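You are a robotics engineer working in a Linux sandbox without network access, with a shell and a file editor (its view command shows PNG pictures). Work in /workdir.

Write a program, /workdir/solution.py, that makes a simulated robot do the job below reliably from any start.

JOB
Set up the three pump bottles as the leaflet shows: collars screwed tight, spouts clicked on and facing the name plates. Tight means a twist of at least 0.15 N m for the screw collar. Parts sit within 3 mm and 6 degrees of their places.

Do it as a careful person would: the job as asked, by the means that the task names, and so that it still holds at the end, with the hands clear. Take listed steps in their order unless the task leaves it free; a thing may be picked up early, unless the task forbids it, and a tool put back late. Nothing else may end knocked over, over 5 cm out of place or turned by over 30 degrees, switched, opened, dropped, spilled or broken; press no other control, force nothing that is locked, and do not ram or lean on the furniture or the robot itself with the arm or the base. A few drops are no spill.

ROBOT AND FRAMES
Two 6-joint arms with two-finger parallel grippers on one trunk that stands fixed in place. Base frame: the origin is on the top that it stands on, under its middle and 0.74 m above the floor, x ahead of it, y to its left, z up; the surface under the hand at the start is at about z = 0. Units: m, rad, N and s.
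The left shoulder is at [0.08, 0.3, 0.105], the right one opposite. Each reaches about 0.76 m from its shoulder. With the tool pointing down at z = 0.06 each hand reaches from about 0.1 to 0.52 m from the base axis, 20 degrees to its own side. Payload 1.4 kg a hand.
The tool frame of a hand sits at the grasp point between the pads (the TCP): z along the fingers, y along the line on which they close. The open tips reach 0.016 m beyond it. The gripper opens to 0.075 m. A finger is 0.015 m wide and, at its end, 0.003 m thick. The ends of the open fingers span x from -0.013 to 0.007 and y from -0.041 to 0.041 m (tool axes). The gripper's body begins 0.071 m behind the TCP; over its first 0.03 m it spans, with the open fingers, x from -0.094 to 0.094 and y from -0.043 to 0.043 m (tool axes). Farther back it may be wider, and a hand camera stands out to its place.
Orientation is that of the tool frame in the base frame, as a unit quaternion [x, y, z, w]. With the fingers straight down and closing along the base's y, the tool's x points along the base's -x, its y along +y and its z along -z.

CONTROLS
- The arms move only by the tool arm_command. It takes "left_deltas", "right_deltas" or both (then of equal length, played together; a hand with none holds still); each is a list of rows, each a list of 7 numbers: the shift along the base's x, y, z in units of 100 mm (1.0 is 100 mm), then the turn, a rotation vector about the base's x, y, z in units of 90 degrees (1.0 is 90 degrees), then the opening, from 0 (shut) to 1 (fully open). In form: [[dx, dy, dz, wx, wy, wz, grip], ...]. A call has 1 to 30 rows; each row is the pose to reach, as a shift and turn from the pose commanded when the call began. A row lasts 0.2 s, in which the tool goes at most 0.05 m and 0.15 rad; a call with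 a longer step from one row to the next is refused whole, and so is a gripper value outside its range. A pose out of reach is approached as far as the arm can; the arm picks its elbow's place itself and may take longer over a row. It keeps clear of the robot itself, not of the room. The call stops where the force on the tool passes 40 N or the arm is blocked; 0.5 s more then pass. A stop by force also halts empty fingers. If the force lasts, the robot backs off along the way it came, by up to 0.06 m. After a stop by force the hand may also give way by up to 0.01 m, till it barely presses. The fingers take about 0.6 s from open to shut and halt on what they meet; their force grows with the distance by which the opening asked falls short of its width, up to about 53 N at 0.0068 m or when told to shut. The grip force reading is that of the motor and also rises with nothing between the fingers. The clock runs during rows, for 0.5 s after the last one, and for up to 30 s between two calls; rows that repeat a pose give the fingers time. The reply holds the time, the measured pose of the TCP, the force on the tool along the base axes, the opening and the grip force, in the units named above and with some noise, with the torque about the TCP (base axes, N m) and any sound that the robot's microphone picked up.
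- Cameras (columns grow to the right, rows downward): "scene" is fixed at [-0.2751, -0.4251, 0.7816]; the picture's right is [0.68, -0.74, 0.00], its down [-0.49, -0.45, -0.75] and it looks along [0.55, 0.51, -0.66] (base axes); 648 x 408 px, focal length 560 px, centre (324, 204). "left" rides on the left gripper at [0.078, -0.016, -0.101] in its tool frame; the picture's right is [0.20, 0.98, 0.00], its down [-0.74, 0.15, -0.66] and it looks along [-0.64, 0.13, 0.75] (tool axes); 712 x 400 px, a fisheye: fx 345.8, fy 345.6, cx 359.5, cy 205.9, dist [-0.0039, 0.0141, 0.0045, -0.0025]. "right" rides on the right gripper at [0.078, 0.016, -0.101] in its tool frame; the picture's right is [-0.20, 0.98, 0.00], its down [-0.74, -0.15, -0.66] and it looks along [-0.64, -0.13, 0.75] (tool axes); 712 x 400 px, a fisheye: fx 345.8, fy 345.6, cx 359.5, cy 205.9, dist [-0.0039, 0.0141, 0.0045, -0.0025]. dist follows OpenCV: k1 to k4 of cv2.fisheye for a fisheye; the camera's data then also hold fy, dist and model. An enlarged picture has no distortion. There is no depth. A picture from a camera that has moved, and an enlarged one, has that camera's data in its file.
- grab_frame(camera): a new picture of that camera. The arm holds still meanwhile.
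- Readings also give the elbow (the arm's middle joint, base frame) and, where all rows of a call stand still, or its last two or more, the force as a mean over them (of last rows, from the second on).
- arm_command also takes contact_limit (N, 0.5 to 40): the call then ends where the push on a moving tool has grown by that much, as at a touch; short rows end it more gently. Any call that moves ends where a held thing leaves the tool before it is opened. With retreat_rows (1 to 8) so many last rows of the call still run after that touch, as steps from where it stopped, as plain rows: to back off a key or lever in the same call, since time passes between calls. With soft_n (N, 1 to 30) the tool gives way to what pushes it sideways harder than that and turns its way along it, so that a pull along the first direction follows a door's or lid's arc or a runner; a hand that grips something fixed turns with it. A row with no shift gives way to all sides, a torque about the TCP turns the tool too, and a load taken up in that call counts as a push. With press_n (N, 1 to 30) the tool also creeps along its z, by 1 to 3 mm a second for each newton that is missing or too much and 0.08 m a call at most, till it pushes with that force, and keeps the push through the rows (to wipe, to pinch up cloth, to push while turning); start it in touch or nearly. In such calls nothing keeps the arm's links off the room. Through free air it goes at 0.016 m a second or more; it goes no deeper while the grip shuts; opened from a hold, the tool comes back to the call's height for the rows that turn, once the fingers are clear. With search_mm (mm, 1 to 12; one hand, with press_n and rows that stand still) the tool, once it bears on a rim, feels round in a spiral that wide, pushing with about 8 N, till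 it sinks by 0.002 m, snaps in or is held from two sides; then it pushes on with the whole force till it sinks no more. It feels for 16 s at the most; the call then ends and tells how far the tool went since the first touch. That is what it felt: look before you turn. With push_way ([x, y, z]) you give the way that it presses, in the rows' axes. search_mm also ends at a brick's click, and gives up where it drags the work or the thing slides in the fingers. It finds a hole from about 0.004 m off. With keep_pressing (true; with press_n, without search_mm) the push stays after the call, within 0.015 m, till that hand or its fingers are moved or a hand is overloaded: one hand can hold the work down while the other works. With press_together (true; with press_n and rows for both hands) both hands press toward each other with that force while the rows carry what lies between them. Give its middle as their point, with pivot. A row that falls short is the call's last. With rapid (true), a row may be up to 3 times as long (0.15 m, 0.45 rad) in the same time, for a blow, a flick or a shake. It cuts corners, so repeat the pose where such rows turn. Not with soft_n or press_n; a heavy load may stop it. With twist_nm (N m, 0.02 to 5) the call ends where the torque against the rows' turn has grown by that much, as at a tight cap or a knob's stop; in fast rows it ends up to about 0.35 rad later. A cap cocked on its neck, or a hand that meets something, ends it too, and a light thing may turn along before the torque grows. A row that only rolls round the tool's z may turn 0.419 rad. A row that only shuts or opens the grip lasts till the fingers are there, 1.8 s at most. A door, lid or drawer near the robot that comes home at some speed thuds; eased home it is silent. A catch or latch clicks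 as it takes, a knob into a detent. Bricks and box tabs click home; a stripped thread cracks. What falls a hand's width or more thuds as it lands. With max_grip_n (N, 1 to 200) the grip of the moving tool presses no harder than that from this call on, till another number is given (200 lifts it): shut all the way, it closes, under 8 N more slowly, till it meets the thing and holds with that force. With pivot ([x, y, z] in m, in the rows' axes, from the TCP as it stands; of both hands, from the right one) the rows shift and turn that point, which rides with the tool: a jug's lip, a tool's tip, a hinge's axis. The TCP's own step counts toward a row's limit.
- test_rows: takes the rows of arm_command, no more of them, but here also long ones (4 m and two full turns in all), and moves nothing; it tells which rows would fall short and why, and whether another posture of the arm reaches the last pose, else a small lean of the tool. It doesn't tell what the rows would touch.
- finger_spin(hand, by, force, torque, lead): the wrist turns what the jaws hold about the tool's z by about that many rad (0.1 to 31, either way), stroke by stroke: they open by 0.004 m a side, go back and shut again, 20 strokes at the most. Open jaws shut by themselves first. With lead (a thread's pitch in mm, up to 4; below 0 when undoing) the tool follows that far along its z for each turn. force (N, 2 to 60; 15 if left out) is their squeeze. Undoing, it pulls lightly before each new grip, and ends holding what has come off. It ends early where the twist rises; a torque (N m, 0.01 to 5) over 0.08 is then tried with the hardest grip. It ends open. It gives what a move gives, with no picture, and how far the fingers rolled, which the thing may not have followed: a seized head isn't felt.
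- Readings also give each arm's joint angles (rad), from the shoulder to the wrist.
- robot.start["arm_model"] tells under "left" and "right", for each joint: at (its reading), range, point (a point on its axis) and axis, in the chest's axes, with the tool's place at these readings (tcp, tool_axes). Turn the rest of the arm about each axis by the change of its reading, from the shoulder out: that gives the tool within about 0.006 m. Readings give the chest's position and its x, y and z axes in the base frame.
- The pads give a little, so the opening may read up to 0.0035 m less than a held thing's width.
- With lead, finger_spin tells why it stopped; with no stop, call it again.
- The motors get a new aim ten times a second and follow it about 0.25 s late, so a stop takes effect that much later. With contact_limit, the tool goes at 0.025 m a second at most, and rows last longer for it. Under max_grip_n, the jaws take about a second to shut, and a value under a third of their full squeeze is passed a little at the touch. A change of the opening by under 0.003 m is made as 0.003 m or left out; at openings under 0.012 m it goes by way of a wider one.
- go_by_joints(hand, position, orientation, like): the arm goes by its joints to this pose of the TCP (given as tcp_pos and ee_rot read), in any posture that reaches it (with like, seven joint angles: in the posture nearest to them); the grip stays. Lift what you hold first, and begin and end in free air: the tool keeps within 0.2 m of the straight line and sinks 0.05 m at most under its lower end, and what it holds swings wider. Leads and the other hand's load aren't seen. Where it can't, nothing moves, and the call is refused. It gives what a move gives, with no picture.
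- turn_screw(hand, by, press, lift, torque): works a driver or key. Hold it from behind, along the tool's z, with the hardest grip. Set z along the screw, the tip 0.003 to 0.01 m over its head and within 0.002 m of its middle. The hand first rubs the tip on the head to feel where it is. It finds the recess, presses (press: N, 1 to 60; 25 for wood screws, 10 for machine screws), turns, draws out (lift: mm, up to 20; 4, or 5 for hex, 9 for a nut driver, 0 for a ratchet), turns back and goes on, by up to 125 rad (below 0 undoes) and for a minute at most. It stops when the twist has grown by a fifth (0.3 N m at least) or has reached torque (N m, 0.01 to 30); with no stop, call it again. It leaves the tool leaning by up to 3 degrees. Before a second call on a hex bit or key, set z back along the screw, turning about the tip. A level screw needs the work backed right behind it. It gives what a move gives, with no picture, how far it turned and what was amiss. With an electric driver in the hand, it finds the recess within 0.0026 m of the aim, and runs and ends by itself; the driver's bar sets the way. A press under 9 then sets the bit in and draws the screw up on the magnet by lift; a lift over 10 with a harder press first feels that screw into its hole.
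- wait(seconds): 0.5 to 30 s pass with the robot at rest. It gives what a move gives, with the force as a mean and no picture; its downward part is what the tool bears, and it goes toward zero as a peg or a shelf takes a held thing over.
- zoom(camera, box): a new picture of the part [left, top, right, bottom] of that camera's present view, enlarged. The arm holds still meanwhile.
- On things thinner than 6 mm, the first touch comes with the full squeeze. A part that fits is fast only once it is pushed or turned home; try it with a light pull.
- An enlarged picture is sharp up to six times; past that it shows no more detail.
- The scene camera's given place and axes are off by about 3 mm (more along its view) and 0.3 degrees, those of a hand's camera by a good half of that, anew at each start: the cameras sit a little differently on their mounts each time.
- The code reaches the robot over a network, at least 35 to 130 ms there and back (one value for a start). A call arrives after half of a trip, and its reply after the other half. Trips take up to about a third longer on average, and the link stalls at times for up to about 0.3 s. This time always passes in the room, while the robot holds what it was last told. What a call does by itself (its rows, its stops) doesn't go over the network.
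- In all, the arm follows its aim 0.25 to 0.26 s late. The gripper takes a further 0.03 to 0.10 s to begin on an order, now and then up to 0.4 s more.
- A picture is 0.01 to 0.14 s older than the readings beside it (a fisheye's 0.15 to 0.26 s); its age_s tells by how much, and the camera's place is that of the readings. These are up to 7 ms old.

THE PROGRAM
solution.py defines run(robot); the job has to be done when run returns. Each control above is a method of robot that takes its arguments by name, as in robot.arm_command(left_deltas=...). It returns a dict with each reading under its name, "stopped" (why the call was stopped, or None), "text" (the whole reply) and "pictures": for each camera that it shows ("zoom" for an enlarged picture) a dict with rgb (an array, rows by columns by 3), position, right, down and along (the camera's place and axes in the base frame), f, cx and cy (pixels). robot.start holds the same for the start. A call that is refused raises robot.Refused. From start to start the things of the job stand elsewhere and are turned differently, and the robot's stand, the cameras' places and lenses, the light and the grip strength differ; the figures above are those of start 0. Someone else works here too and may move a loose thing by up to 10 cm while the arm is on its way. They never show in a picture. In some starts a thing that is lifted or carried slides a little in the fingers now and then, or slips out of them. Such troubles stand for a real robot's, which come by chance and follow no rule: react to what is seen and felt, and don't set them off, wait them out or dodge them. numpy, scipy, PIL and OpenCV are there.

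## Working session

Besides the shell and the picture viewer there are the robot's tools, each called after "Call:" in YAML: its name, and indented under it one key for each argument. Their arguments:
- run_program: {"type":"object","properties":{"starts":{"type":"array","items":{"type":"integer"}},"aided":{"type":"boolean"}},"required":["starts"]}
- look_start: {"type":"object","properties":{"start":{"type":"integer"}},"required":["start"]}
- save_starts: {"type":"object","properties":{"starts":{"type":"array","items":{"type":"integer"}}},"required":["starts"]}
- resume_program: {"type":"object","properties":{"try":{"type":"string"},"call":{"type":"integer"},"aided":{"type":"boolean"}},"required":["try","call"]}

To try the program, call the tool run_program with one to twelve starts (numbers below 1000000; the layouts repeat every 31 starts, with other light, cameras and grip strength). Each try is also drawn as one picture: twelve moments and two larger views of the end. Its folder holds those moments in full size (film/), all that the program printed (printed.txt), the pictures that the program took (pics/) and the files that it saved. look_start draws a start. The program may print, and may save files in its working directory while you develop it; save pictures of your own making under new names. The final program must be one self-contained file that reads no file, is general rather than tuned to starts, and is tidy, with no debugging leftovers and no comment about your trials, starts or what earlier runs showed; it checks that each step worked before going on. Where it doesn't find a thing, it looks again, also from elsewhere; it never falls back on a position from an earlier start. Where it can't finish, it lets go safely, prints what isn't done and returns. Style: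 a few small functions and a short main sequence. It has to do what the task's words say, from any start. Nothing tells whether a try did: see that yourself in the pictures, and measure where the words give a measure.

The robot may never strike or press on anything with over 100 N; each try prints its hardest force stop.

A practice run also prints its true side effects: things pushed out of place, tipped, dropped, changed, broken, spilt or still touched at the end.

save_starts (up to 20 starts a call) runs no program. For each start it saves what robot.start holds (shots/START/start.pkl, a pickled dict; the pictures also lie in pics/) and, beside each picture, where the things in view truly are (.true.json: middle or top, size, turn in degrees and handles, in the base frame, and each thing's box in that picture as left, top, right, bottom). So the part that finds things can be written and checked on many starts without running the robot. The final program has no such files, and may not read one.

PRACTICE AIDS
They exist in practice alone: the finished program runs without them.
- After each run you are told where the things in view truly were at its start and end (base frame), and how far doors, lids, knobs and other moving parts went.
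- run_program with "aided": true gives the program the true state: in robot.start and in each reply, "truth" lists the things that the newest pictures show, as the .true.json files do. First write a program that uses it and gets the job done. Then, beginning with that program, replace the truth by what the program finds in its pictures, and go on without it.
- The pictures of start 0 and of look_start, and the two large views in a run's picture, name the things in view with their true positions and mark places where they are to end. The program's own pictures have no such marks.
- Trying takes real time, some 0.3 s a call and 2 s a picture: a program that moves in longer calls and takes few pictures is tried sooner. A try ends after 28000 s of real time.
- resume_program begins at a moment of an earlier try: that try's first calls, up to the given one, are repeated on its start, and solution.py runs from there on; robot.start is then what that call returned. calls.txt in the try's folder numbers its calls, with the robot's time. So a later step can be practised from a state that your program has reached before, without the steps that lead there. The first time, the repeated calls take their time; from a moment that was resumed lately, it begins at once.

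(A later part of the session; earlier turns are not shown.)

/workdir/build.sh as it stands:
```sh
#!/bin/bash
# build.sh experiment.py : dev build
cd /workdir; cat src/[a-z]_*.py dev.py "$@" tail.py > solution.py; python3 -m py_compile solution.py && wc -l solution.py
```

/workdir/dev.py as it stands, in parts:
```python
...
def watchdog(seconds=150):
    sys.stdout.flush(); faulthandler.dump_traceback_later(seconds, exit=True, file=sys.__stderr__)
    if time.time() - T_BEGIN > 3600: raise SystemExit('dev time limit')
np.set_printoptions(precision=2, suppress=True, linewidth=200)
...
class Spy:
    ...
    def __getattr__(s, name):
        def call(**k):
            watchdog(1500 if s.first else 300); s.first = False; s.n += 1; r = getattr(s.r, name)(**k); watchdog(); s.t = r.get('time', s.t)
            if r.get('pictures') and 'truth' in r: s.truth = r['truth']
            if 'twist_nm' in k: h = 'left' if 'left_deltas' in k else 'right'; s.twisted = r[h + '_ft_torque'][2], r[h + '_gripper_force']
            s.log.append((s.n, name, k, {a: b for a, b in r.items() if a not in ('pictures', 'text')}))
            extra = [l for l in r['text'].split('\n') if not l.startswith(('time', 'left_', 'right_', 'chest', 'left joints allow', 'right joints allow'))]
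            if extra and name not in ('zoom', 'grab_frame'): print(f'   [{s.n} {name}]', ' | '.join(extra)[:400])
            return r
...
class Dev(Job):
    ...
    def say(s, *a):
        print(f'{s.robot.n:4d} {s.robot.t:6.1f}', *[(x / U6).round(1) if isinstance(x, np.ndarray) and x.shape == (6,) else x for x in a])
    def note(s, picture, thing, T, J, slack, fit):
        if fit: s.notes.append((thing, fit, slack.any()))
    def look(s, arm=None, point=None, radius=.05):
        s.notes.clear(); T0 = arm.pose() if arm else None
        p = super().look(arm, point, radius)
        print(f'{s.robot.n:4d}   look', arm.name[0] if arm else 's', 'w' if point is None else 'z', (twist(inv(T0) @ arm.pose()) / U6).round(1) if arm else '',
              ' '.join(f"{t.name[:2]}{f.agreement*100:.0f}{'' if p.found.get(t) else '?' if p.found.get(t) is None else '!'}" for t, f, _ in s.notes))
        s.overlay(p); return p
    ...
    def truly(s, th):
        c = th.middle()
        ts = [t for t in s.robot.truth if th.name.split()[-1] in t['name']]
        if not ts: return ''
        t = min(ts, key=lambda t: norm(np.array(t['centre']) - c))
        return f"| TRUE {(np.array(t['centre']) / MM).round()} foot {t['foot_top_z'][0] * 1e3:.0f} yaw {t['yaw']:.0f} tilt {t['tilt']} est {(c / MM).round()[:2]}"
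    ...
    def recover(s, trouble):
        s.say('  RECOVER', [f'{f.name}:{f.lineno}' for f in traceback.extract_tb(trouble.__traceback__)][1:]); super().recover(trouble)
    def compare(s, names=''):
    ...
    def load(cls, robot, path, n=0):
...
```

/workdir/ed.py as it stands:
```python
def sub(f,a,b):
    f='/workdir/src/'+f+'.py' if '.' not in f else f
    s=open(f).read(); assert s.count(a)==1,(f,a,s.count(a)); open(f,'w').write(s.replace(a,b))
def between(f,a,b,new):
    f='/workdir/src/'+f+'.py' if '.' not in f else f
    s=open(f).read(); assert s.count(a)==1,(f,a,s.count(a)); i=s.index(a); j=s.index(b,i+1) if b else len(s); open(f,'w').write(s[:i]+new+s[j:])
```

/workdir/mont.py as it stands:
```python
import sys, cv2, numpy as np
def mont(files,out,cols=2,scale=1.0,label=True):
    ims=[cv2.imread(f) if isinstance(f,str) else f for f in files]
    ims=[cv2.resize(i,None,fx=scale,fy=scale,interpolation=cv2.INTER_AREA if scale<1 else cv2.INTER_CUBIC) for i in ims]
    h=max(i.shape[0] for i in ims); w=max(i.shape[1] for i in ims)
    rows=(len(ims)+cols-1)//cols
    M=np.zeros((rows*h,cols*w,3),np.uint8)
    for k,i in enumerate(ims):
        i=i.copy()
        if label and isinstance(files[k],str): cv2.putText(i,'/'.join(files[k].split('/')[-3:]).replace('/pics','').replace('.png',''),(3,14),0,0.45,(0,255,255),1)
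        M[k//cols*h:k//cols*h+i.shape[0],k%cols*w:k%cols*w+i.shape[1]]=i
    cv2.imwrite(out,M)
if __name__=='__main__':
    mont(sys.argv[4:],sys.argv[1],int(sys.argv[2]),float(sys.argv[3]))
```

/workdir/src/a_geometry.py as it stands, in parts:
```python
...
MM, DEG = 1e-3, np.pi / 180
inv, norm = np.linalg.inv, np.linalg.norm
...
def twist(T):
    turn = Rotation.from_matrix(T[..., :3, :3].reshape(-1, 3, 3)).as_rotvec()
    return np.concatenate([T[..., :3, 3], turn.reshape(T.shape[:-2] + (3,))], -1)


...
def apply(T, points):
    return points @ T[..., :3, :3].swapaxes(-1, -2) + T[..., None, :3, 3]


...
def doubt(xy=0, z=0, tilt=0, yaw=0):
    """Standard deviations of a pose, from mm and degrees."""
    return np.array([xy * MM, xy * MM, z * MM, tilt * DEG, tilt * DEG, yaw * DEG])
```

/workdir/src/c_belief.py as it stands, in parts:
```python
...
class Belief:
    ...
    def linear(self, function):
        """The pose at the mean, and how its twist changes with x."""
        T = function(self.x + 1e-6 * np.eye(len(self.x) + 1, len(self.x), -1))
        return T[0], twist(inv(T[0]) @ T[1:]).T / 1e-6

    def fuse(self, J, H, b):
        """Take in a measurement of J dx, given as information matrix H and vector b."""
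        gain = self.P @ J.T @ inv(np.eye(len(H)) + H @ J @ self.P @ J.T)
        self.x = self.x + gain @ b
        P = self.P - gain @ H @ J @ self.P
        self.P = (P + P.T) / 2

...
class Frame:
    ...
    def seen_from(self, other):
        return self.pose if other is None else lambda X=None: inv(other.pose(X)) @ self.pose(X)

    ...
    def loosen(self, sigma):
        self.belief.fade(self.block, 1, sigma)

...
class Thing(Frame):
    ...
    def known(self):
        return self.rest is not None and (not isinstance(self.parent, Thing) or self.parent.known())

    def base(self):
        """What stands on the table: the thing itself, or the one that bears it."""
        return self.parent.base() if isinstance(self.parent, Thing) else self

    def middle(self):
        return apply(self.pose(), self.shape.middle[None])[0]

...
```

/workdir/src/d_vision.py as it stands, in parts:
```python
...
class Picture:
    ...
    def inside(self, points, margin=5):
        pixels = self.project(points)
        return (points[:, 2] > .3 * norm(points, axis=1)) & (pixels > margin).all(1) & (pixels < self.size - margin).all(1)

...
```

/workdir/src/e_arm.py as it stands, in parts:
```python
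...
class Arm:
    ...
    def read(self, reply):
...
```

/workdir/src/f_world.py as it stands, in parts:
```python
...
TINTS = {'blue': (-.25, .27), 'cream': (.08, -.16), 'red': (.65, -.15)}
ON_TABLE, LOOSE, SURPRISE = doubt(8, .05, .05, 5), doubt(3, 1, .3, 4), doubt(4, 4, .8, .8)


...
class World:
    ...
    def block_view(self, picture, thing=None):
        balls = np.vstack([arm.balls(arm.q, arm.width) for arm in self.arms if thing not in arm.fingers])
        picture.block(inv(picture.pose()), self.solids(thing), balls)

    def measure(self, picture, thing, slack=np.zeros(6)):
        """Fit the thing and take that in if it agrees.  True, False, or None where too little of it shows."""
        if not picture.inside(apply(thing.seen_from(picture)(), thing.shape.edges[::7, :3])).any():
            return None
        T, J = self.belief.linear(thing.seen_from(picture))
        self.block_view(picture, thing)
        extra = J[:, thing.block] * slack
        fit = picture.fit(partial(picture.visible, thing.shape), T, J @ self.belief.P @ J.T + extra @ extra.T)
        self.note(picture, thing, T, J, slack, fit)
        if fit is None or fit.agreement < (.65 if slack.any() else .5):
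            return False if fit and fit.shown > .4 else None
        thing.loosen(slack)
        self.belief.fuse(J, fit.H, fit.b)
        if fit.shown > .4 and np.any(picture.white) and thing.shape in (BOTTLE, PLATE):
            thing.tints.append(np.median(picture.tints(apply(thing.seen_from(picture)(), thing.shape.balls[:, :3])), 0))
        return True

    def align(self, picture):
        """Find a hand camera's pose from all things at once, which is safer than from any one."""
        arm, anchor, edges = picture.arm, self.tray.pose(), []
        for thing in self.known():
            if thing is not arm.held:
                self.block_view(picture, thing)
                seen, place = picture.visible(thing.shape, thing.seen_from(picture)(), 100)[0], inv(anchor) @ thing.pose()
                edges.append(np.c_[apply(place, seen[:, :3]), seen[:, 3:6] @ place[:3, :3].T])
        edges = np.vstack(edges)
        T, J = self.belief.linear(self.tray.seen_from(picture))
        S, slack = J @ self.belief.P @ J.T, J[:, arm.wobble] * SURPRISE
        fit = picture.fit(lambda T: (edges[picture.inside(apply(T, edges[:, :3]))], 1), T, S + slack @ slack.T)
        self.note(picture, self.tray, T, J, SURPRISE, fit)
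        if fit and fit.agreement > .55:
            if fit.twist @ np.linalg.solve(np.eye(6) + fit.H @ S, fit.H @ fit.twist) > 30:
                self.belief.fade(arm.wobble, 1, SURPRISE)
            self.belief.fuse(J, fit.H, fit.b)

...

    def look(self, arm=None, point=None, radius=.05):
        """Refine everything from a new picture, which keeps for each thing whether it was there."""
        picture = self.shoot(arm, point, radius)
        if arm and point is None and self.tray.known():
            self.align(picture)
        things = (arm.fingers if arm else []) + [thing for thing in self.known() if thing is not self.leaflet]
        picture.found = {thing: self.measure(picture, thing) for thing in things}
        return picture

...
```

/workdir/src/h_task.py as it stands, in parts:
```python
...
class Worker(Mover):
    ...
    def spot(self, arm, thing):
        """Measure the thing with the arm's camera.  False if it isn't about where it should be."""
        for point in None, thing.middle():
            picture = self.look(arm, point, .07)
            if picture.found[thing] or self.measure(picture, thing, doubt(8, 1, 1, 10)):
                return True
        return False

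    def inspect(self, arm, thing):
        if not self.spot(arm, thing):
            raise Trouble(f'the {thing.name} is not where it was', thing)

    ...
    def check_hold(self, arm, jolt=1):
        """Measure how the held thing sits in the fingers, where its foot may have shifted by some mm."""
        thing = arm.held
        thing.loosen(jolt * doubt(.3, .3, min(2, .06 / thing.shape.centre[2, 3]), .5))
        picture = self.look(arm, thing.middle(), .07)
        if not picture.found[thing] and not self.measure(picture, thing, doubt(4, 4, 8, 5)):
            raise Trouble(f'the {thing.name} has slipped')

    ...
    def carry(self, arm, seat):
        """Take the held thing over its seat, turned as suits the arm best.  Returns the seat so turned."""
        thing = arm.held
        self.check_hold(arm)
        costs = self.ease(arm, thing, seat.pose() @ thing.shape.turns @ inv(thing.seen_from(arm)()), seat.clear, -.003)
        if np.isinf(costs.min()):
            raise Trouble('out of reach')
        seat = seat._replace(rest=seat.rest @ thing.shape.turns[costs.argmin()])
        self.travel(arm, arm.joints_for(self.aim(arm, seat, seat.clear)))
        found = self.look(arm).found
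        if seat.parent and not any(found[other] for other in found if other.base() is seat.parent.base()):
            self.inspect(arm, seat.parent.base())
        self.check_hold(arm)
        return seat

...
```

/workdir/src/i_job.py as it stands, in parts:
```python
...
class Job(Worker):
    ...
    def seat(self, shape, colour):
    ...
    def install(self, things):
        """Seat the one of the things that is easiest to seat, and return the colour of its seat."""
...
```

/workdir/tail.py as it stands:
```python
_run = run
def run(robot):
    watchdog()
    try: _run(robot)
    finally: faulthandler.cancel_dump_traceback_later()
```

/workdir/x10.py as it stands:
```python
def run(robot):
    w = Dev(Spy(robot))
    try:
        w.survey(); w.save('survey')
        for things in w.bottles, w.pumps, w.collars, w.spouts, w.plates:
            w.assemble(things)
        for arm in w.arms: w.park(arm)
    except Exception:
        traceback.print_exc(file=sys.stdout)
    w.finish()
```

View /workdir/runs/029_start0/o0089.jpg

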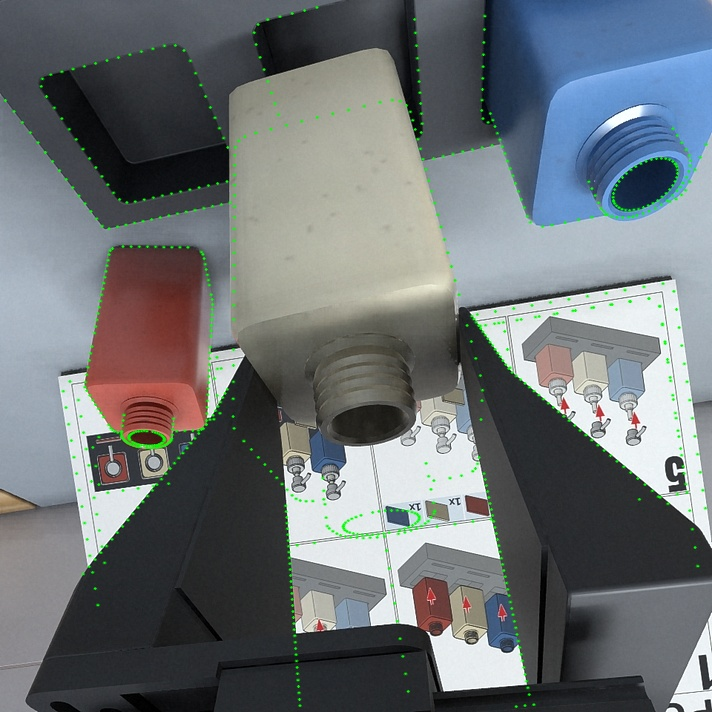

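```bash
cd /workdir; cat lib.py; python3 - <<'E'
import pickle, numpy as np
np.set_printoptions(precision=1, suppress=True)
L=pickle.load(open('runs/029_start0/log.pkl','rb'))
for n,name,k,r in L:
    if 74<=n<=92:
        t=[t for t in r.get('truth',[]) if 'cream square' in t['name']]
        print(n,name,np.array(r['right_tcp_pos'])*1e3, r['right_grip_width'], r['right_gripper_force'], [(np.array(x['centre'])*1e3,x['yaw'],x['tilt']) for x in t] if name in('zoom','grab_frame') else '')
E
tail -30 runs/029_start0/calls.txt | cut -c1-150; ls runs/029_start0/pics | tail -20
```

```text
import pickle,sys,time,json,glob,os
from mont import mont
PARTS=os.environ.get('PARTS','a_geometry b_shapes c_belief d_vision e_arm f_world g_motion h_task i_job').split()
for n in PARTS: exec(compile(open(f'/workdir/src/{n}.py').read(),f'/workdir/src/{n}.py','exec'))
np.set_printoptions(precision=2,suppress=True,linewidth=170)
def start(s): return pickle.load(open(f'/workdir/shots/{s}/start.pkl','rb'))
def truth(s):
    th={}
    for f in sorted(glob.glob(f'/workdir/shots/{s}/pics/*.true.json')):
        for t in json.load(open(f))['things']: th[(t['name'],tuple(t['centre']))]=t
    return list(th.values())
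def dots(I,uv,col=(0,255,0),scale=1):
    for u in (uv+.5)*scale-.5: cv2.circle(I,tuple(int(x) for x in (u*8).round().clip(-1e5,1e5)),7,col,-1,cv2.LINE_AA,3)
74 arm_command [ 246.1 -179.7   71. ] 0.067 0.0 
63 130.0 s zoom
64 132.1 s arm_command
65 132.9 s arm_command
66 135.3 s arm_command
67 135.4 s grab_frame
68 142.5 s arm_command
69 146.2 s arm_command
70 146.3 s grab_frame
71 147.0 s zoom
72 149.6 s arm_command
73 149.7 s grab_frame
74 151.9 s arm_command
75 152.0 s grab_frame
76 154.2 s arm_command
77 154.5 s zoom
78 157.3 s arm_command
79 157.4 s zoom
80 160.3 s arm_command
81 160.5 s zoom
82 164.0 s arm_command
83 164.1 s grab_frame
84 164.9 s zoom
85 167.1 s arm_command
86 169.3 s arm_command
87 169.4 s zoom
88 171.7 s arm_command
89 171.9 s zoom
90 172.9 s zoom
91 173.7 s zoom
92 174.6 s grab_frame
098_zoom.json
098_zoom.png
100_zoom.json
100_zoom.png
103_zoom.json
103_zoom.png
105_right.json
105_right.png
106_zoom.json
106_zoom.png
110_zoom.json
110_zoom.png
112_zoom.json
112_zoom.png
113_zoom.json
113_zoom.png
114_zoom.json
114_zoom.png
115_scene.json
115_scene.pngTraceback (most recent call last):
  File "<stdin>", line 7, in <module>
KeyError: 'right_tcp_pos'
```

```bash
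cd /workdir; python3 - <<'E'
import pickle, numpy as np
np.set_printoptions(precision=1, suppress=True)
L=pickle.load(open('runs/029_start0/log.pkl','rb'))
for n,name,k,r in L:
    if 74<=n<=92:
        t=[t for t in r.get('truth',[]) if 'cream square' in t['name']]
        if 'right_tcp_pos' in r: print(n,name,np.array(r['right_tcp_pos'])*1e3, r['right_grip_width'], r['right_gripper_force'])
        else: print(n,name,list(r), [(np.array(x['centre'])*1e3,x['yaw'],x['tilt']) for x in t])
E
python3 mont.py /tmp/m.jpg 3 .5 runs/029_start0/o0077.jpg runs/029_start0/o0079.jpg runs/029_start0/o0081.jpg
```

```text
74 arm_command [ 246.1 -179.7   71. ] 0.067 0.0
75 grab_frame ['stopped', 'taken', 'truth'] [(array([ 247., -179.,   52.]), -118.0, 0)]
76 arm_command [ 246.2 -179.8   69.7] 0.0499 21.8
77 zoom ['stopped', '1.87 times; it has an f, cx and cy of its own', 'truth'] [(array([ 247., -179.,   52.]), -117.0, 0)]
78 arm_command [ 244.4 -181.8  113.8] 0.0499 23.6
79 zoom ['stopped', '1.53 times; it has an f, cx and cy of its own', 'truth'] [(array([ 243., -180.,   73.]), -117.0, 3)]
80 arm_command [ 243.  -183.5  155. ] 0.0499 23.2
81 zoom ['stopped', '1.53 times; it has an f, cx and cy of its own', 'truth'] [(array([ 241., -181.,  115.]), -117.0, 4)]
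82 arm_command [353.   50.5 127. ] 0.0501 23.3
83 grab_frame ['stopped', 'taken', 'truth'] [(array([352.,  53.,  86.]), -89.0, 1)]
84 zoom ['stopped', '1.53 times; it has an f, cx and cy of its own', 'truth'] [(array([352.,  53.,  86.]), -89.0, 1)]
85 arm_command [353.1  50.3 127.4] 0.0501 23.6
86 arm_command [354.6  47.5 161. ] 0.0501 23.1
87 zoom ['stopped', '1.53 times; it has an f, cx and cy of its own', 'truth'] [(array([351.,  54., 119.]), -89.0, 1)]
88 arm_command [354.5  47.1 159.9] 0.0501 23.7
89 zoom ['stopped', '1.53 times; it has an f, cx and cy of its own', 'truth'] [(array([351.,  53., 117.]), -89.0, 2)]
90 zoom ['stopped', '1.53 times; it has an f, cx and cy of its own', 'truth'] [(array([351.,  53., 117.]), -89.0, 2)]
91 zoom ['stopped', '1.53 times; it has an f, cx and cy of its own', 'truth'] [(array([351.,  53., 117.]), -89.0, 2)]
92 grab_frame ['stopped', 'taken', 'truth'] [(array([351.,  53., 117.]), -89.0, 2)]
```

View /tmp/m.jpg

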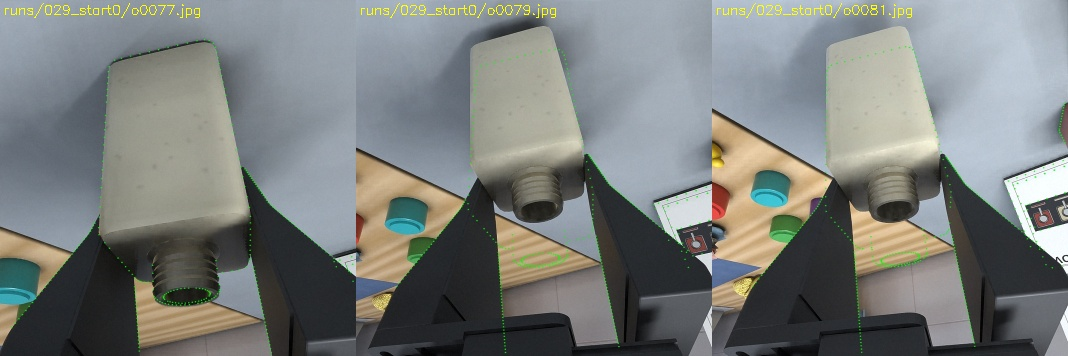

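```bash
cd /workdir; mkdir -p old/src_030; cp src/* old/src_030/; python3 - <<'E'
from ed import *
sub('f_world', "ON_TABLE, LOOSE, SURPRISE = doubt(8, .05, .05, 5), doubt(3, 1, .3, 4), doubt(4, 4, .8, .8)",
 "ON_TABLE, LOOSE, SURPRISE = doubt(8, .05, .05, 5), doubt(3, 1, .3, 4), doubt(4, 4, .8, .8)\nPUSHED, SLID = doubt(8, 1, 1, 10), doubt(3, 12, 6, 4)")
between('f_world', "    def measure(self", "        if fit.shown > .4 and np.any", '''    def measure(self, picture, thing, slack=None):
        """Fit the thing and take that in if it agrees.  True, False, or None where too little of it shows.

        With slack, it may lie that much farther off if it agrees clearly better there."""
        if not picture.inside(apply(thing.seen_from(picture)(), thing.shape.edges[::7, :3])).any():
            return None
        T, J = self.belief.linear(thing.seen_from(picture))
        self.block_view(picture, thing)
        visible, S = partial(picture.visible, thing.shape), J @ self.belief.P @ J.T
        fit = picture.fit(visible, T, S)
        if slack is not None and fit and fit.agreement < .85:
            wide = picture.fit(visible, T, S + J[:, thing.block] * slack ** 2 @ J[:, thing.block].T)
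            self.note(picture, thing, T, J, slack, wide)
            if wide and wide.agreement > max(.65, fit.agreement + .12) and wide.shown > .7 * fit.shown:
                thing.loosen(slack)
                fit = wide
        self.note(picture, thing, T, J, None, fit)
        if fit is None or fit.agreement < .5:
            return False if fit and fit.shown > .4 else None
        self.belief.fuse(J, fit.H, fit.b)
''')
sub('f_world', "self.note(picture, self.tray, T, J, SURPRISE, fit)", "self.note(picture, self.tray, T, J, None, fit)")
sub('f_world', "    def look(self, arm=None, point=None, radius=.05):", "    def look(self, arm=None, point=None, radius=.05, focus=None):")
sub('f_world', "        picture.found = {thing: self.measure(picture, thing) for thing in things}",
"        slacks = {focus: PUSHED, arm and arm.held: SLID}\n        picture.found = {thing: self.measure(picture, thing, slacks.get(thing)) for thing in things}")
between('h_task', "        for point in None, thing.middle():", "    def inspect", '''        return any(self.look(arm, point, .07, thing).found[thing] for point in (None, thing.middle()))

''')
sub('h_task', '''        picture = self.look(arm, thing.middle(), .07)
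        if not picture.found[thing] and not self.measure(picture, thing, doubt(4, 4, 8, 5)):
''', '''        if not self.look(arm, thing.middle(), .07).found[thing]:
''')
sub('h_task', '''        found = self.look(arm).found
        if seat.parent and not any(found[other] for other in found if other.base() is seat.parent.base()):
            self.inspect(arm, seat.parent.base())
        self.check_hold(arm)
''', '''        found = self.look(arm).found
        if seat.parent and not any(found[other] for other in found if other.base() is seat.parent.base()):
            self.inspect(None, seat.parent.base())
        self.check_hold(arm)
''')
sub('h_task', '"""Measure the thing with the arm\'s camera.  False', '"""Measure the thing with the arm\'s camera, or the scene\'s.  False')
sub('dev.py', "        if fit: s.notes.append((thing, fit, slack.any()))", "        if fit: s.notes.append((thing, fit, slack is not None))")
sub('dev.py', "def look(s, arm=None, point=None, radius=.05):", "def look(s, arm=None, point=None, radius=.05, focus=None):")
sub('dev.py', "p = super().look(arm, point, radius)", """held = arm and arm.held; H0 = held and held.seen_from(arm)() @ held.shape.centre
        p = super().look(arm, point, radius, focus)
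        if held:
            d = twist(inv(H0) @ held.seen_from(arm)() @ held.shape.centre)
            if norm(d[:3]) > .003 or norm(d[3:]) > 4 * DEG: s.say('  SLID', held.name, d, s.truly(held))""")
sub('dev.py', """f"{t.name[:2]}{f.agreement*100:.0f}{'' if p.found.get(t) else '?' if p.found.get(t) is None else '!'}" for t, f, _ in s.notes))""",
 """f"{'~' * wide}{t.name[:2]}{f.agreement*100:.0f}{'' if p.found.get(t) else '?' if p.found.get(t) is None else '!'}" for t, f, wide in s.notes))""")
sub('dev.py', """traceback.extract_tb(trouble.__traceback__)][1:]); super().recover(trouble)""", """traceback.extract_tb(trouble.__traceback__)][1:]); s.odd(); super().recover(trouble)
    def odd(s):
        for t in s.robot.truth:
            ths = [th for th in s.known() if th.name.split()[-1].replace('tray', 'caddy') == t['name'].split()[-1] and th is not s.leaflet and th is not s.rack]
            if not ths: continue
            c = np.array(t['centre']); d = min(norm(th.middle()[:2] - c[:2]) for th in ths)
            if d > .016 or t['tilt'] > 12: print('       ODD', t['name'], (c / MM).round(), f"foot {t['foot_top_z'][0] * 1e3:.0f} yaw {t['yaw']:.0f} tilt {t['tilt']} off {d * 1e3:.0f}")""")
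E
cat > replay.py <<'E'
"""replay of a run's log: from replay import *; w = replayed('029_start0', 67)"""
import pickle, glob, json, os, sys
from lib import *
exec(compile(open('/workdir/dev.py').read(), '/workdir/dev.py', 'exec'))
def watchdog(s=0): pass
from PIL import Image
class Tape:
    Refused = RuntimeError
    def __init__(s, run, n):
        d = f'/workdir/runs/{run}'; s.L = {e[0]: e for e in pickle.load(open(d + '/log.pkl', 'rb'))}; s.n = n
        pics = [f for f in sorted(glob.glob(d + '/pics/*.png'), key=lambda f: int(os.path.basename(f).split('_')[0])) if not os.path.basename(f).startswith('000')]
        calls = [k for k, e in s.L.items() if e[1] in ('zoom', 'grab_frame')]
        s.pics = dict(zip(calls[::-1], pics[::-1])); s.start = None
    def picture(s, n):
        f = s.pics[n]; d = json.load(open(f[:-3] + 'json')); d['rgb'] = np.array(Image.open(f).convert('RGB')); return d
    def __getattr__(s, name):
        def call(**k):
            s.n += 1; _, was, k0, r = s.L[s.n]; assert was == name, (s.n, was, name)
            r = dict(r, text='')
            if name in ('zoom', 'grab_frame'): r['pictures'] = {'zoom' if name == 'zoom' else k['camera']: s.picture(s.n)}
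            return r
        return call
def replayed(run, n, ck=None):
    os.makedirs('/tmp/rp', exist_ok=True); os.chdir('/tmp/rp')
    return Dev.load(Tape(run, n), f'/workdir/runs/{run}/ck_{ck or n}.pkl', n)
E
cat runs/029_start0/pics/103_zoom.json; python3 - <<'E'
from replay import *
w = replayed('029_start0', 67)
try: w.install(w.bottles)
except Exception as e: print(repr(e))
E
```

```text
{"position": [0.1589, -0.1207, 0.228], "right": [0.6143, 0.7887, 0.0265], "down": [0.3994, -0.3397, 0.8515], "along": [0.6806, -0.5126, -0.5237], "f": 530.4, "cx": 356.5, "cy": 411.4, "age_s": 0.18}  67    0.0 PICK bottle [ 248. -183.   -0.] right tilt 20 cpu 1
   [68 arm_command] 
   [69 arm_command] 
  70   look r w [-2.4 -0.7 -0.6 -0.2  0.2  0. ] tr79 fi97 fi90 tr99 bo86 bo94 sp93 sp72
  71   look r z [ 0.1 -0.  -0.3 -0.   0.1  0.1] fi99 fi98 bo94 sp100
   [72 arm_command] 
  73   look r w [-0.1 -0.6  0.2  0.2 -0.1 -0. ] tr75 fi99 fi89 tr92 bo88 bo82 sp64
   [74 arm_command] 
  75   look r w [-0.1  0.   0.   0.  -0.  -0. ] tr75 fi99 fi87 tr89 ~bo86 bo84 bo86 sp65
   [76 arm_command] 
  76  154.2   clasp [ 1.1  0.5  1.7  0.   0.3 -0.3] w 49.9
  77   look r z [ 0.   0.  -0.1  0.   0.   0. ] fi100 fi100 bo92
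   [78 arm_command] 
  79  157.3   SLID bottle [ -0.5   1.3 -22.3  -0.6   2.9   0.1] | TRUE [ 243. -180.   73.] foot 20 yaw -117 tilt 3 est [ 244. -184.]
  79   look r z [-0.   0.  -0.1 -0.  -0.  -0. ] fi98 fi83 ~bo90 bo90
   [80 arm_command] 
AssertionError((81, 'zoom', 'grab_frame'))
```

```bash
cd /workdir; sed -i 's/time.time() - T_BEGIN > 3600/time.time() - T_BEGIN > 5400/' dev.py; ./build.sh x10.py
```

```text
1535 solution.py
```

Call:
run_program:
  starts: [0,1,2,3]
  aided: true

```text
start 0: the program ran to its end; ended at 642 s after 409 calls; force stops 0; side effects: none; picture: runs/030_start0/film.png
truly, at the start (base frame, m): blue square bottle middle [0.226, 0.111, 0.052], turned 122.0 degrees; white pump middle [0.383, 0.303, 0.072], turned 75.0 degrees; blue name plate middle [0.305, 0.249, 0.024], turned -105.0 degrees; cream square bottle middle [0.247, -0.179, 0.052], turned -118.0 degrees; white pump middle [0.323, 0.319, 0.072], turned 75.0 degrees; cream name plate middle [0.245, 0.265, 0.024], turned -105.0 degrees; red square bottle middle [0.455, -0.064, 0.052], turned -16.0 degrees; white pump middle [0.263, 0.335, 0.072], turned 76.0 degrees; red name plate middle [0.365, 0.234, 0.024], turned -105.0 degrees; screw collar middle [0.171, 0.042, 0.008], turned 179.0 degrees; pump spout middle [0.474, 0.039, 0.011], turned 159.0 degrees; screw collar middle [0.557, 0.34, 0.008], turned -139.0 degrees; pump spout middle [0.22, -0.024, 0.011], turned 119.0 degrees; pump spout middle [0.349, -0.209, 0.011], turned 90.0 degrees; drying rack middle [0.312, 0.278, 0.049], turned 75.0 degrees; medium hair roller middle [0.363, 0.411, 0.031], turned 90.0 degrees
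truly, at the end (base frame, m): blue square bottle middle [0.353, 0.136, 0.06], turned 180.0 degrees; white pump middle [0.353, -0.015, 0.086], turned 45.0 degrees; blue name plate middle [0.305, 0.249, 0.024], turned -105.0 degrees; cream square bottle middle [0.354, 0.06, 0.06], turned 1.0 degrees; white pump middle [0.353, 0.06, 0.086], turned 34.0 degrees; cream name plate middle [0.245, 0.265, 0.024], turned -105.0 degrees; red square bottle middle [0.353, -0.015, 0.06], turned 1.0 degrees; white pump middle [0.353, 0.137, 0.086], turned 44.0 degrees; red name plate middle [0.365, 0.233, 0.024], turned -105.0 degrees; screw collar middle [0.171, 0.042, 0.008], turned 179.0 degrees; pump spout middle [0.474, 0.039, 0.011], turned 159.0 degrees; screw collar middle [0.557, 0.34, 0.008], turned -139.0 degrees; pump spout middle [0.22, -0.024, 0.011], turned 119.0 degrees; screw collar middle [0.054, 0.17, 0.008], turned -4.0 degrees; pump spout middle [0.349, -0.209, 0.011], turned 90.0 degrees; red bath cup middle [0.25, -0.52, 0.017], turned 90.0 degrees
7 arm_command] left hand out of reach, approached as far as the arm can: row 1 (row 1: the arm would meet the robot's body; short by 0.012 m and 0.035 rad)
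 408  641.6   clasp [-10.6   4.9 -14.   -1.3  -1.5   0.2] w 0.0
Trouble: no hold on the collar
Traceback (most recent call last):
  File "solution.py", line 1526, in run
    w.assemble(things)
    ~~~~~~~~~~^^^^^^^^
  File "solution.py", line 1399, in assemble
    colour = self.insist(self.install, things)
  File "solution.py", line 1483, in insist
    s.say('STEP', step.__name__); r = super().insist(step, *a); s.save(str(s.robot.n)); return r
                                      ~~~~~~~~~~~~~~^^^^^^^^^^
  File "solution.py", line 1391, in insist
    raise last
  File "solution.py", line 1387, in insist
    return step(*arguments)
  File "solution.py", line 1354, in install
    self.move(thing, self.seat(shape, colour))
    ~~~~~~~~~^^^^^^^^^^^^^^^^^^^^^^^^^^^^^^^^^
  File "solution.py", line 1261, in move
    self.pick(arm, thing, grasp)
    ~~~~~~~~~^^^^^^^^^^^^^^^^^^^
  File "solution.py", line 1454, in pick
    super().pick(arm, thing, g)
    ~~~~~~~~~~~~^^^^^^^^^^^^^^^
  File "solution.py", line 1170, in pick
    self.clasp(arm, thing, shape.lean @ grasp, shape.force)
    ~~~~~~~~~~^^^^^^^^^^^^^^^^^^^^^^^^^^^^^^^^^^^^^^^^^^^^^
  File "solution.py", line 1456, in clasp
    try: super().clasp(arm, thing, grasp, force)
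         ~~~~~~~~~~~~~^^^^^^^^^^^^^^^^^^^^^^^^^^
  File "solution.py", line 1164, in clasp
    raise Trouble(f'no hold on the {thing.name}')
<run_path>.Trouble: no hold on the collar
FINAL blue square bottle [353. 136.  60.] foot 8 yaw 180 tilt 0
FINAL white pump [353. -15.  86.] foot 24 yaw 45 tilt 0
FINAL blue name plate [305. 249.  24.] foot 8 yaw -105 tilt 0
FINAL cream square bottle [354.  60.  60.] foot 8 yaw 1 tilt 0
FINAL white pump [353.  60.  86.] foot 24 yaw 34 tilt 0
FINAL cream name plate [245. 265.  24.] foot 8 yaw -105 tilt 0
FINAL red square bottle [353. -15.  60.] foot 8 yaw 1 tilt 0
FINAL white pump [353. 137.  86.] foot 24 yaw 44 tilt 0
FINAL red name plate [365. 233.  24.] foot 8 yaw -105 tilt 0
FINAL screw collar [171.  42.   8.] foot 0 yaw 179 tilt 0
FINAL pump spout [474.  39.  11.] foot 0 yaw 159 tilt 0
FINAL screw collar [557. 340.   8.] foot 0 yaw -139 tilt 0
FINAL pump spout [220. -24.  11.] foot 0 yaw 119 tilt 0
FINAL screw collar [ 54. 170.   8.] foot 0 yaw -4 tilt 0
FINAL pump spout [ 349. -209.   11.] foot 0 yaw 90 tilt 0
 409  641.6 END cpu 150 real 674

start 1: the program ran to its end; ended at 1280 s after 598 calls; force stops 1, the hardest at 48 N; side effects: pump collar is still touched; picture: runs/030_start1/film.png
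truly, at the start (base frame, m): blue square bottle middle [0.356, -0.273, 0.052], turned -65.0 degrees; white pump middle [0.434, 0.213, 0.072], turned 93.0 degrees; blue name plate middle [0.376, 0.137, 0.024], turned -87.0 degrees; cream square bottle middle [0.454, -0.113, 0.052], turned -112.0 degrees; white pump middle [0.372, 0.209, 0.072], turned 93.0 degrees; cream name plate middle [0.314, 0.134, 0.024], turned -87.0 degrees; red square bottle middle [0.092, 0.069, 0.052], turned 59.0 degrees; white pump middle [0.31, 0.205, 0.072], turned 93.0 degrees; red name plate middle [0.438, 0.141, 0.024], turned -87.0 degrees; screw collar middle [0.203, 0.203, 0.008], turned 89.0 degrees; pump spout middle [0.198, 0.068, 0.011], turned 45.0 degrees; screw collar middle [0.208, -0.101, 0.008], turned -85.0 degrees; pump spout middle [0.282, -0.218, 0.011], turned 24.0 degrees; screw collar middle [0.506, 0.224, 0.008], turned -135.0 degrees; pump spout middle [0.159, -0.021, 0.011], turned -133.0 degrees; medium hair roller middle [0.363, 0.311, 0.031], turned 90.0 degrees
truly, at the end (base frame, m): blue square bottle middle [0.234, -0.138, 0.06], turned -121.0 degrees; white pump middle [0.103, -0.063, 0.086], turned -84.0 degrees; blue name plate middle [0.376, 0.137, 0.024], turned -87.0 degrees; cream square bottle middle [0.163, -0.102, 0.064], turned 150.0 degrees; white pump middle [0.159, -0.103, 0.09], turned -68.0 degrees; cream name plate middle [0.314, 0.134, 0.024], turned -87.0 degrees; red square bottle middle [0.103, -0.063, 0.06], turned 150.0 degrees; white pump middle [0.233, -0.137, 0.086], turned -51.0 degrees; red name plate middle [0.438, 0.14, 0.024], turned -87.0 degrees; screw collar middle [0.234, -0.138, 0.109], turned -91.0 degrees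; pump spout middle [0.201, 0.088, 0.011], turned 79.0 degrees; screw collar middle [0.234, 0.169, 0.16], turned -29.0 degrees; pump spout middle [0.282, -0.218, 0.011], turned 24.0 degrees; screw collar middle [0.506, 0.224, 0.008], turned -135.0 degrees; pump spout middle [0.089, 0.004, 0.01], turned -155.0 degrees; drying rack middle [0.375, 0.166, 0.049], turned 93.0 degrees
0.  -0. ] fi87 fi87 ra93 ~co94 co83 sp76
   [588 arm_command] stops so far: 1, the hardest at 48 N
 589   look r w [ 0.2  0.3  0.4 -0.1  0.1 -0.1] fi85 fi88 ra80 co63 ~co88 co81 sp4! na89 na92 na98
   [590 arm_command] stops so far: 1, the hardest at 48 N
   [591 arm_command] stops so far: 1, the hardest at 48 N
 592   look l w [ 0.3 -0.  -0.2  0.1  0.  -0.1] fi88 fi91 ra97 na92 na98
   [593 arm_command] stops so far: 1, the hardest at 48 N
   [594 arm_command] stops so far: 1, the hardest at 48 N
 595   look r w [-0.  -0.1  0.1  0.   0.1  0. ] fi84 fi87 ra93 co95 co94 sp65 sp21! sp41! na89 na83 na87
   [596 arm_command] stops so far: 1, the hardest at 48 N
 597   look r w [ 0.3 -0.6 -0.4  0.1  0.1  0. ] fi87 fi88 ra80 co77 ~co85 co78 na95 na94
Trouble: found no tray
Traceback (most recent call last):
  File "solution.py", line 1526, in run
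    w.assemble(things)
    ~~~~~~~~~~^^^^^^^^
  File "solution.py", line 1399, in assemble
    colour = self.insist(self.install, things)
  File "solution.py", line 1483, in insist
    s.say('STEP', step.__name__); r = super().insist(step, *a); s.save(str(s.robot.n)); return r
                                      ~~~~~~~~~~~~~~^^^^^^^^^^
  File "solution.py", line 1391, in insist
    raise last
  File "solution.py", line 1387, in insist
    return step(*arguments)
  File "solution.py", line 1346, in install
    self.search(self.things)
    ~~~~~~~~~~~^^^^^^^^^^^^^
  File "solution.py", line 1102, in search
    raise Trouble(f'found no {self.lost()[0].name}')
<run_path>.Trouble: found no tray
FINAL blue square bottle [ 234. -138.   60.] foot 8 yaw -121 tilt 0
FINAL white pump [103. -63.  86.] foot 24 yaw -84 tilt 0
FINAL blue name plate [376. 137.  24.] foot 8 yaw -87 tilt 0
FINAL cream square bottle [ 163. -102.   64.] foot 8 yaw 150 tilt 8
FINAL white pump [ 159. -103.   90.] foot 27 yaw -68 tilt 8
FINAL cream name plate [314. 134.  24.] foot 8 yaw -87 tilt 0
FINAL red square bottle [103. -63.  60.] foot 8 yaw 150 tilt 0
FINAL white pump [ 233. -137.   86.] foot 24 yaw -51 tilt 0
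FINAL red name plate [438. 140.  24.] foot 8 yaw -87 tilt 0
FINAL screw collar [ 234. -138.  109.] foot 100 yaw -91 tilt 0
FINAL pump spout [201.  88.  11.] foot 0 yaw 79 tilt 0
FINAL screw collar [234. 169. 160.] foot 148 yaw -29 tilt 11
FINAL pump spout [ 282. -218.   11.] foot 0 yaw 24 tilt 0
FINAL screw collar [506. 224.   8.] foot 0 yaw -135 tilt 0
FINAL pump spout [89.  4. 10.] foot -8 yaw -155 tilt 90
 598 1276.4 END cpu 312 real 1869

start 2: the program ran to its end; ended at 1576 s after 924 calls; force stops 0; side effects: pump collar is still touched; picture: runs/030_start2/film.png
truly, at the start (base frame, m): blue square bottle middle [0.101, -0.109, 0.052], turned -127.0 degrees; white pump middle [0.468, 0.215, 0.072], turned 91.0 degrees; blue name plate middle [0.407, 0.142, 0.024], turned -89.0 degrees; cream square bottle middle [0.457, -0.285, 0.052], turned -145.0 degrees; white pump middle [0.406, 0.214, 0.072], turned 91.0 degrees; cream name plate middle [0.345, 0.141, 0.024], turned -89.0 degrees; red square bottle middle [0.326, -0.197, 0.052], turned -2.0 degrees; white pump middle [0.344, 0.213, 0.072], turned 91.0 degrees; red name plate middle [0.469, 0.143, 0.024], turned -89.0 degrees; screw collar middle [0.171, -0.062, 0.008], turned 71.0 degrees; pump spout middle [0.185, 0.169, 0.011], turned 122.0 degrees; screw collar middle [0.465, 0.062, 0.008], turned 137.0 degrees; pump spout middle [0.486, -0.014, 0.011], turned 165.0 degrees; screw collar middle [0.269, 0.132, 0.008], turned 31.0 degrees; pump spout middle [0.496, -0.101, 0.011], turned -46.0 degrees; medium hair roller middle [0.363, 0.311, 0.031], turned 90.0 degrees
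truly, at the end (base frame, m): blue square bottle middle [0.358, 0.033, 0.06], turned 168.0 degrees; white pump middle [0.333, -0.116, 0.086], turned -4.0 degrees; blue name plate middle [0.408, 0.142, 0.024], turned -89.0 degrees; cream square bottle middle [0.347, -0.039, 0.061], turned -100.0 degrees; white pump middle [0.348, -0.037, 0.087], turned 30.0 degrees; cream name plate middle [0.346, 0.141, 0.024], turned -89.0 degrees; red square bottle middle [0.332, -0.115, 0.06], turned -10.0 degrees; white pump middle [0.358, 0.033, 0.086], turned 48.0 degrees; red name plate middle [0.47, 0.142, 0.024], turned -89.0 degrees; screw collar middle [0.352, -0.033, 0.124], turned 126.0 degrees; pump spout middle [0.185, 0.169, 0.011], turned 122.0 degrees; screw collar middle [0.465, 0.062, 0.008], turned 137.0 degrees; pump spout middle [0.486, -0.014, 0.011], turned 165.0 degrees; screw collar middle [0.358, 0.033, 0.109], turned 50.0 degrees; pump spout middle [0.496, -0.101, 0.011], turned -46.0 degrees; bottle caddy middle [0.331, -0.038, 0.017], turned -100.0 degrees
in run
    w.assemble(things)
    ~~~~~~~~~~^^^^^^^^
  File "solution.py", line 1399, in assemble
    colour = self.insist(self.install, things)
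  File "solution.py", line 1483, in insist
    s.say('STEP', step.__name__); r = super().insist(step, *a); s.save(str(s.robot.n)); return r
                                      ~~~~~~~~~~~~~~^^^^^^^^^^
  File "solution.py", line 1391, in insist
    raise last
  File "solution.py", line 1387, in insist
    return step(*arguments)
  File "solution.py", line 1354, in install
    self.move(thing, self.seat(shape, colour))
    ~~~~~~~~~^^^^^^^^^^^^^^^^^^^^^^^^^^^^^^^^^
  File "solution.py", line 1265, in move
    self.enter(arm, seat, *gate)
    ~~~~~~~~~~^^^^^^^^^^^^^^^^^^
  File "solution.py", line 1461, in enter
    try: super().enter(arm, seat, rim, depth, play)
         ~~~~~~~~~~~~~^^^^^^^^^^^^^^^^^^^^^^^^^^^^^
  File "solution.py", line 1222, in enter
    self.line_up(arm, seat, rim, tolerance, offset)
    ~~~~~~~~~~~~^^^^^^^^^^^^^^^^^^^^^^^^^^^^^^^^^^^
  File "solution.py", line 1459, in line_up
    super().line_up(arm, seat, rim, tolerance, offset); s.say('  lined', offset / MM, twist(inv(seat.pose(rim)) @ arm.held.pose()), s.truly(arm.held))
    ~~~~~~~~~~~~~~~^^^^^^^^^^^^^^^^^^^^^^^^^^^^^^^^^^^
  File "solution.py", line 1214, in line_up
    self.check_hold(arm, .15)
    ~~~~~~~~~~~~~~~^^^^^^^^^^
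  File "solution.py", line 1184, in check_hold
    raise Trouble(f'the {thing.name} has slipped')
<run_path>.Trouble: the collar has slipped
FINAL blue square bottle [358.  33.  60.] foot 8 yaw 168 tilt 0
FINAL white pump [ 333. -116.   86.] foot 24 yaw -4 tilt 0
FINAL blue name plate [408. 142.  24.] foot 8 yaw -89 tilt 0
FINAL cream square bottle [347. -39.  61.] foot 8 yaw -100 tilt 3
FINAL white pump [348. -37.  87.] foot 24 yaw 30 tilt 3
FINAL cream name plate [346. 141.  24.] foot 8 yaw -89 tilt 0
FINAL red square bottle [ 332. -115.   60.] foot 8 yaw -10 tilt 0
FINAL white pump [358.  33.  86.] foot 24 yaw 48 tilt 0
FINAL red name plate [470. 142.  24.] foot 8 yaw -89 tilt 0
FINAL screw collar [352. -33. 124.] foot 115 yaw 126 tilt 3
FINAL pump spout [185. 169.  11.] foot 0 yaw 122 tilt 0
FINAL screw collar [465.  62.   8.] foot 0 yaw 137 tilt 0
FINAL pump spout [486. -14.  11.] foot 0 yaw 165 tilt 0
FINAL screw collar [358.  33. 109.] foot 100 yaw 50 tilt 0
FINAL pump spout [ 496. -101.   11.] foot 0 yaw -46 tilt 0
FINAL bottle caddy [331. -38.  17.] foot 0 yaw -100 tilt 0
 924 1574.6 END cpu 386 real 2886

start 3: the program ran to its end; ended at 1730 s after 943 calls; force stops 0; side effects: pump sign is still touched; picture: runs/030_start3/film.png
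truly, at the start (base frame, m): blue square bottle middle [0.403, -0.308, 0.052], turned -173.0 degrees; white pump middle [0.447, 0.108, 0.072], turned 95.0 degrees; blue name plate middle [0.391, 0.031, 0.024], turned -85.0 degrees; cream square bottle middle [0.448, -0.205, 0.052], turned 34.0 degrees; white pump middle [0.385, 0.103, 0.072], turned 95.0 degrees; cream name plate middle [0.329, 0.026, 0.024], turned -85.0 degrees; red square bottle middle [0.263, -0.406, 0.052], turned 90.0 degrees; white pump middle [0.323, 0.098, 0.072], turned 95.0 degrees; red name plate middle [0.453, 0.037, 0.024], turned -85.0 degrees; screw collar middle [0.226, -0.006, 0.008], turned 1.0 degrees; pump spout middle [0.079, 0.128, 0.011], turned -174.0 degrees; screw collar middle [0.253, 0.084, 0.008], turned 37.0 degrees; pump spout middle [0.21, -0.183, 0.011], turned -170.0 degrees; screw collar middle [0.158, -0.006, 0.008], turned 158.0 degrees; pump spout middle [0.15, -0.189, 0.011], turned 13.0 degrees; small hair roller middle [0.363, 0.278, 0.031], turned 90.0 degrees
truly, at the end (base frame, m): blue square bottle middle [0.357, -0.059, 0.06], turned 176.0 degrees; white pump middle [0.357, -0.059, 0.086], turned 84.0 degrees; blue name plate middle [0.391, 0.032, 0.024], turned -86.0 degrees; cream square bottle middle [0.353, -0.134, 0.06], turned -5.0 degrees; white pump middle [0.352, -0.134, 0.086], turned 12.0 degrees; cream name plate middle [0.301, -0.118, 0.236], turned -86.0 degrees; red square bottle middle [0.35, -0.209, 0.06], turned -4.0 degrees; white pump middle [0.349, -0.209, 0.086], turned 22.0 degrees; red name plate middle [0.453, 0.036, 0.024], turned -86.0 degrees; screw collar middle [0.353, -0.134, 0.109], turned -54.0 degrees; pump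 spout middle [0.342, -0.059, 0.149], turned -93.0 degrees; screw collar middle [0.357, -0.059, 0.109], turned -14.0 degrees; pump spout middle [0.338, -0.133, 0.149], turned -92.0 degrees; screw collar middle [0.35, -0.209, 0.109], turned 67.0 degrees; pump spout middle [0.335, -0.208, 0.149], turned -92.0 degrees; bottle caddy middle [0.339, -0.133, 0.017], turned -93.0 degrees
mp spout [ 338. -133.  149.] foot 138 yaw -92 tilt 0 off 18
       ODD pump spout [ 335. -208.  149.] foot 138 yaw -92 tilt 0 off 18
 940   look r z [-0.3  0.5 -0.3 -0.  -0.  -0. ] fi100 fi92 pu19? co63 sp48! sp24! sp57 na98
Trouble: out of reach
 940 1725.9   RECOVER ['install:1354', 'move:1263', 'carry:1199']
       ODD pump spout [342. -59. 149.] foot 138 yaw -93 tilt 0 off 17
       ODD pump spout [ 338. -133.  149.] foot 138 yaw -92 tilt 0 off 18
       ODD pump spout [ 335. -208.  149.] foot 138 yaw -92 tilt 0 off 18
 942   look r z [-0. -0.  0. -0.  0. -0.] fi99 fi91 sp22? na100
Trouble: out of reach
Traceback (most recent call last):
  File "solution.py", line 1526, in run
    w.assemble(things)
    ~~~~~~~~~~^^^^^^^^
  File "solution.py", line 1399, in assemble
    colour = self.insist(self.install, things)
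  File "solution.py", line 1483, in insist
    s.say('STEP', step.__name__); r = super().insist(step, *a); s.save(str(s.robot.n)); return r
                                      ~~~~~~~~~~~~~~^^^^^^^^^^
  File "solution.py", line 1391, in insist
    raise last
  File "solution.py", line 1387, in insist
    return step(*arguments)
  File "solution.py", line 1354, in install
    self.move(thing, self.seat(shape, colour))
    ~~~~~~~~~^^^^^^^^^^^^^^^^^^^^^^^^^^^^^^^^^
  File "solution.py", line 1263, in move
    seat = self.carry(arm, seat)
  File "solution.py", line 1199, in carry
    raise Trouble('out of reach')
<run_path>.Trouble: out of reach
FINAL blue square bottle [357. -59.  60.] foot 8 yaw 176 tilt 0
FINAL white pump [357. -59.  86.] foot 24 yaw 84 tilt 0
FINAL blue name plate [391.  32.  24.] foot 8 yaw -86 tilt 0
FINAL cream square bottle [ 353. -134.   60.] foot 8 yaw -5 tilt 0
FINAL white pump [ 352. -134.   86.] foot 24 yaw 12 tilt 0
FINAL cream name plate [ 301. -118.  236.] foot 219 yaw -86 tilt 11
FINAL red square bottle [ 350. -209.   60.] foot 8 yaw -4 tilt 0
FINAL white pump [ 349. -209.   86.] foot 24 yaw 22 tilt 0
FINAL red name plate [453.  36.  24.] foot 8 yaw -86 tilt 0
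FINAL screw collar [ 353. -134.  109.] foot 100 yaw -54 tilt 0
FINAL pump spout [342. -59. 149.] foot 138 yaw -93 tilt 0
FINAL screw collar [357. -59. 109.] foot 100 yaw -14 tilt 0
FINAL pump spout [ 338. -133.  149.] foot 138 yaw -92 tilt 0
FINAL screw collar [ 350. -209.  109.] foot 100 yaw 67 tilt 0
FINAL pump spout [ 335. -208.  149.] foot 138 yaw -92 tilt 0
FINAL bottle caddy [ 339. -133.   17.] foot 0 yaw -93 tilt 0
 943 1729.0 END cpu 323 real 2500
```

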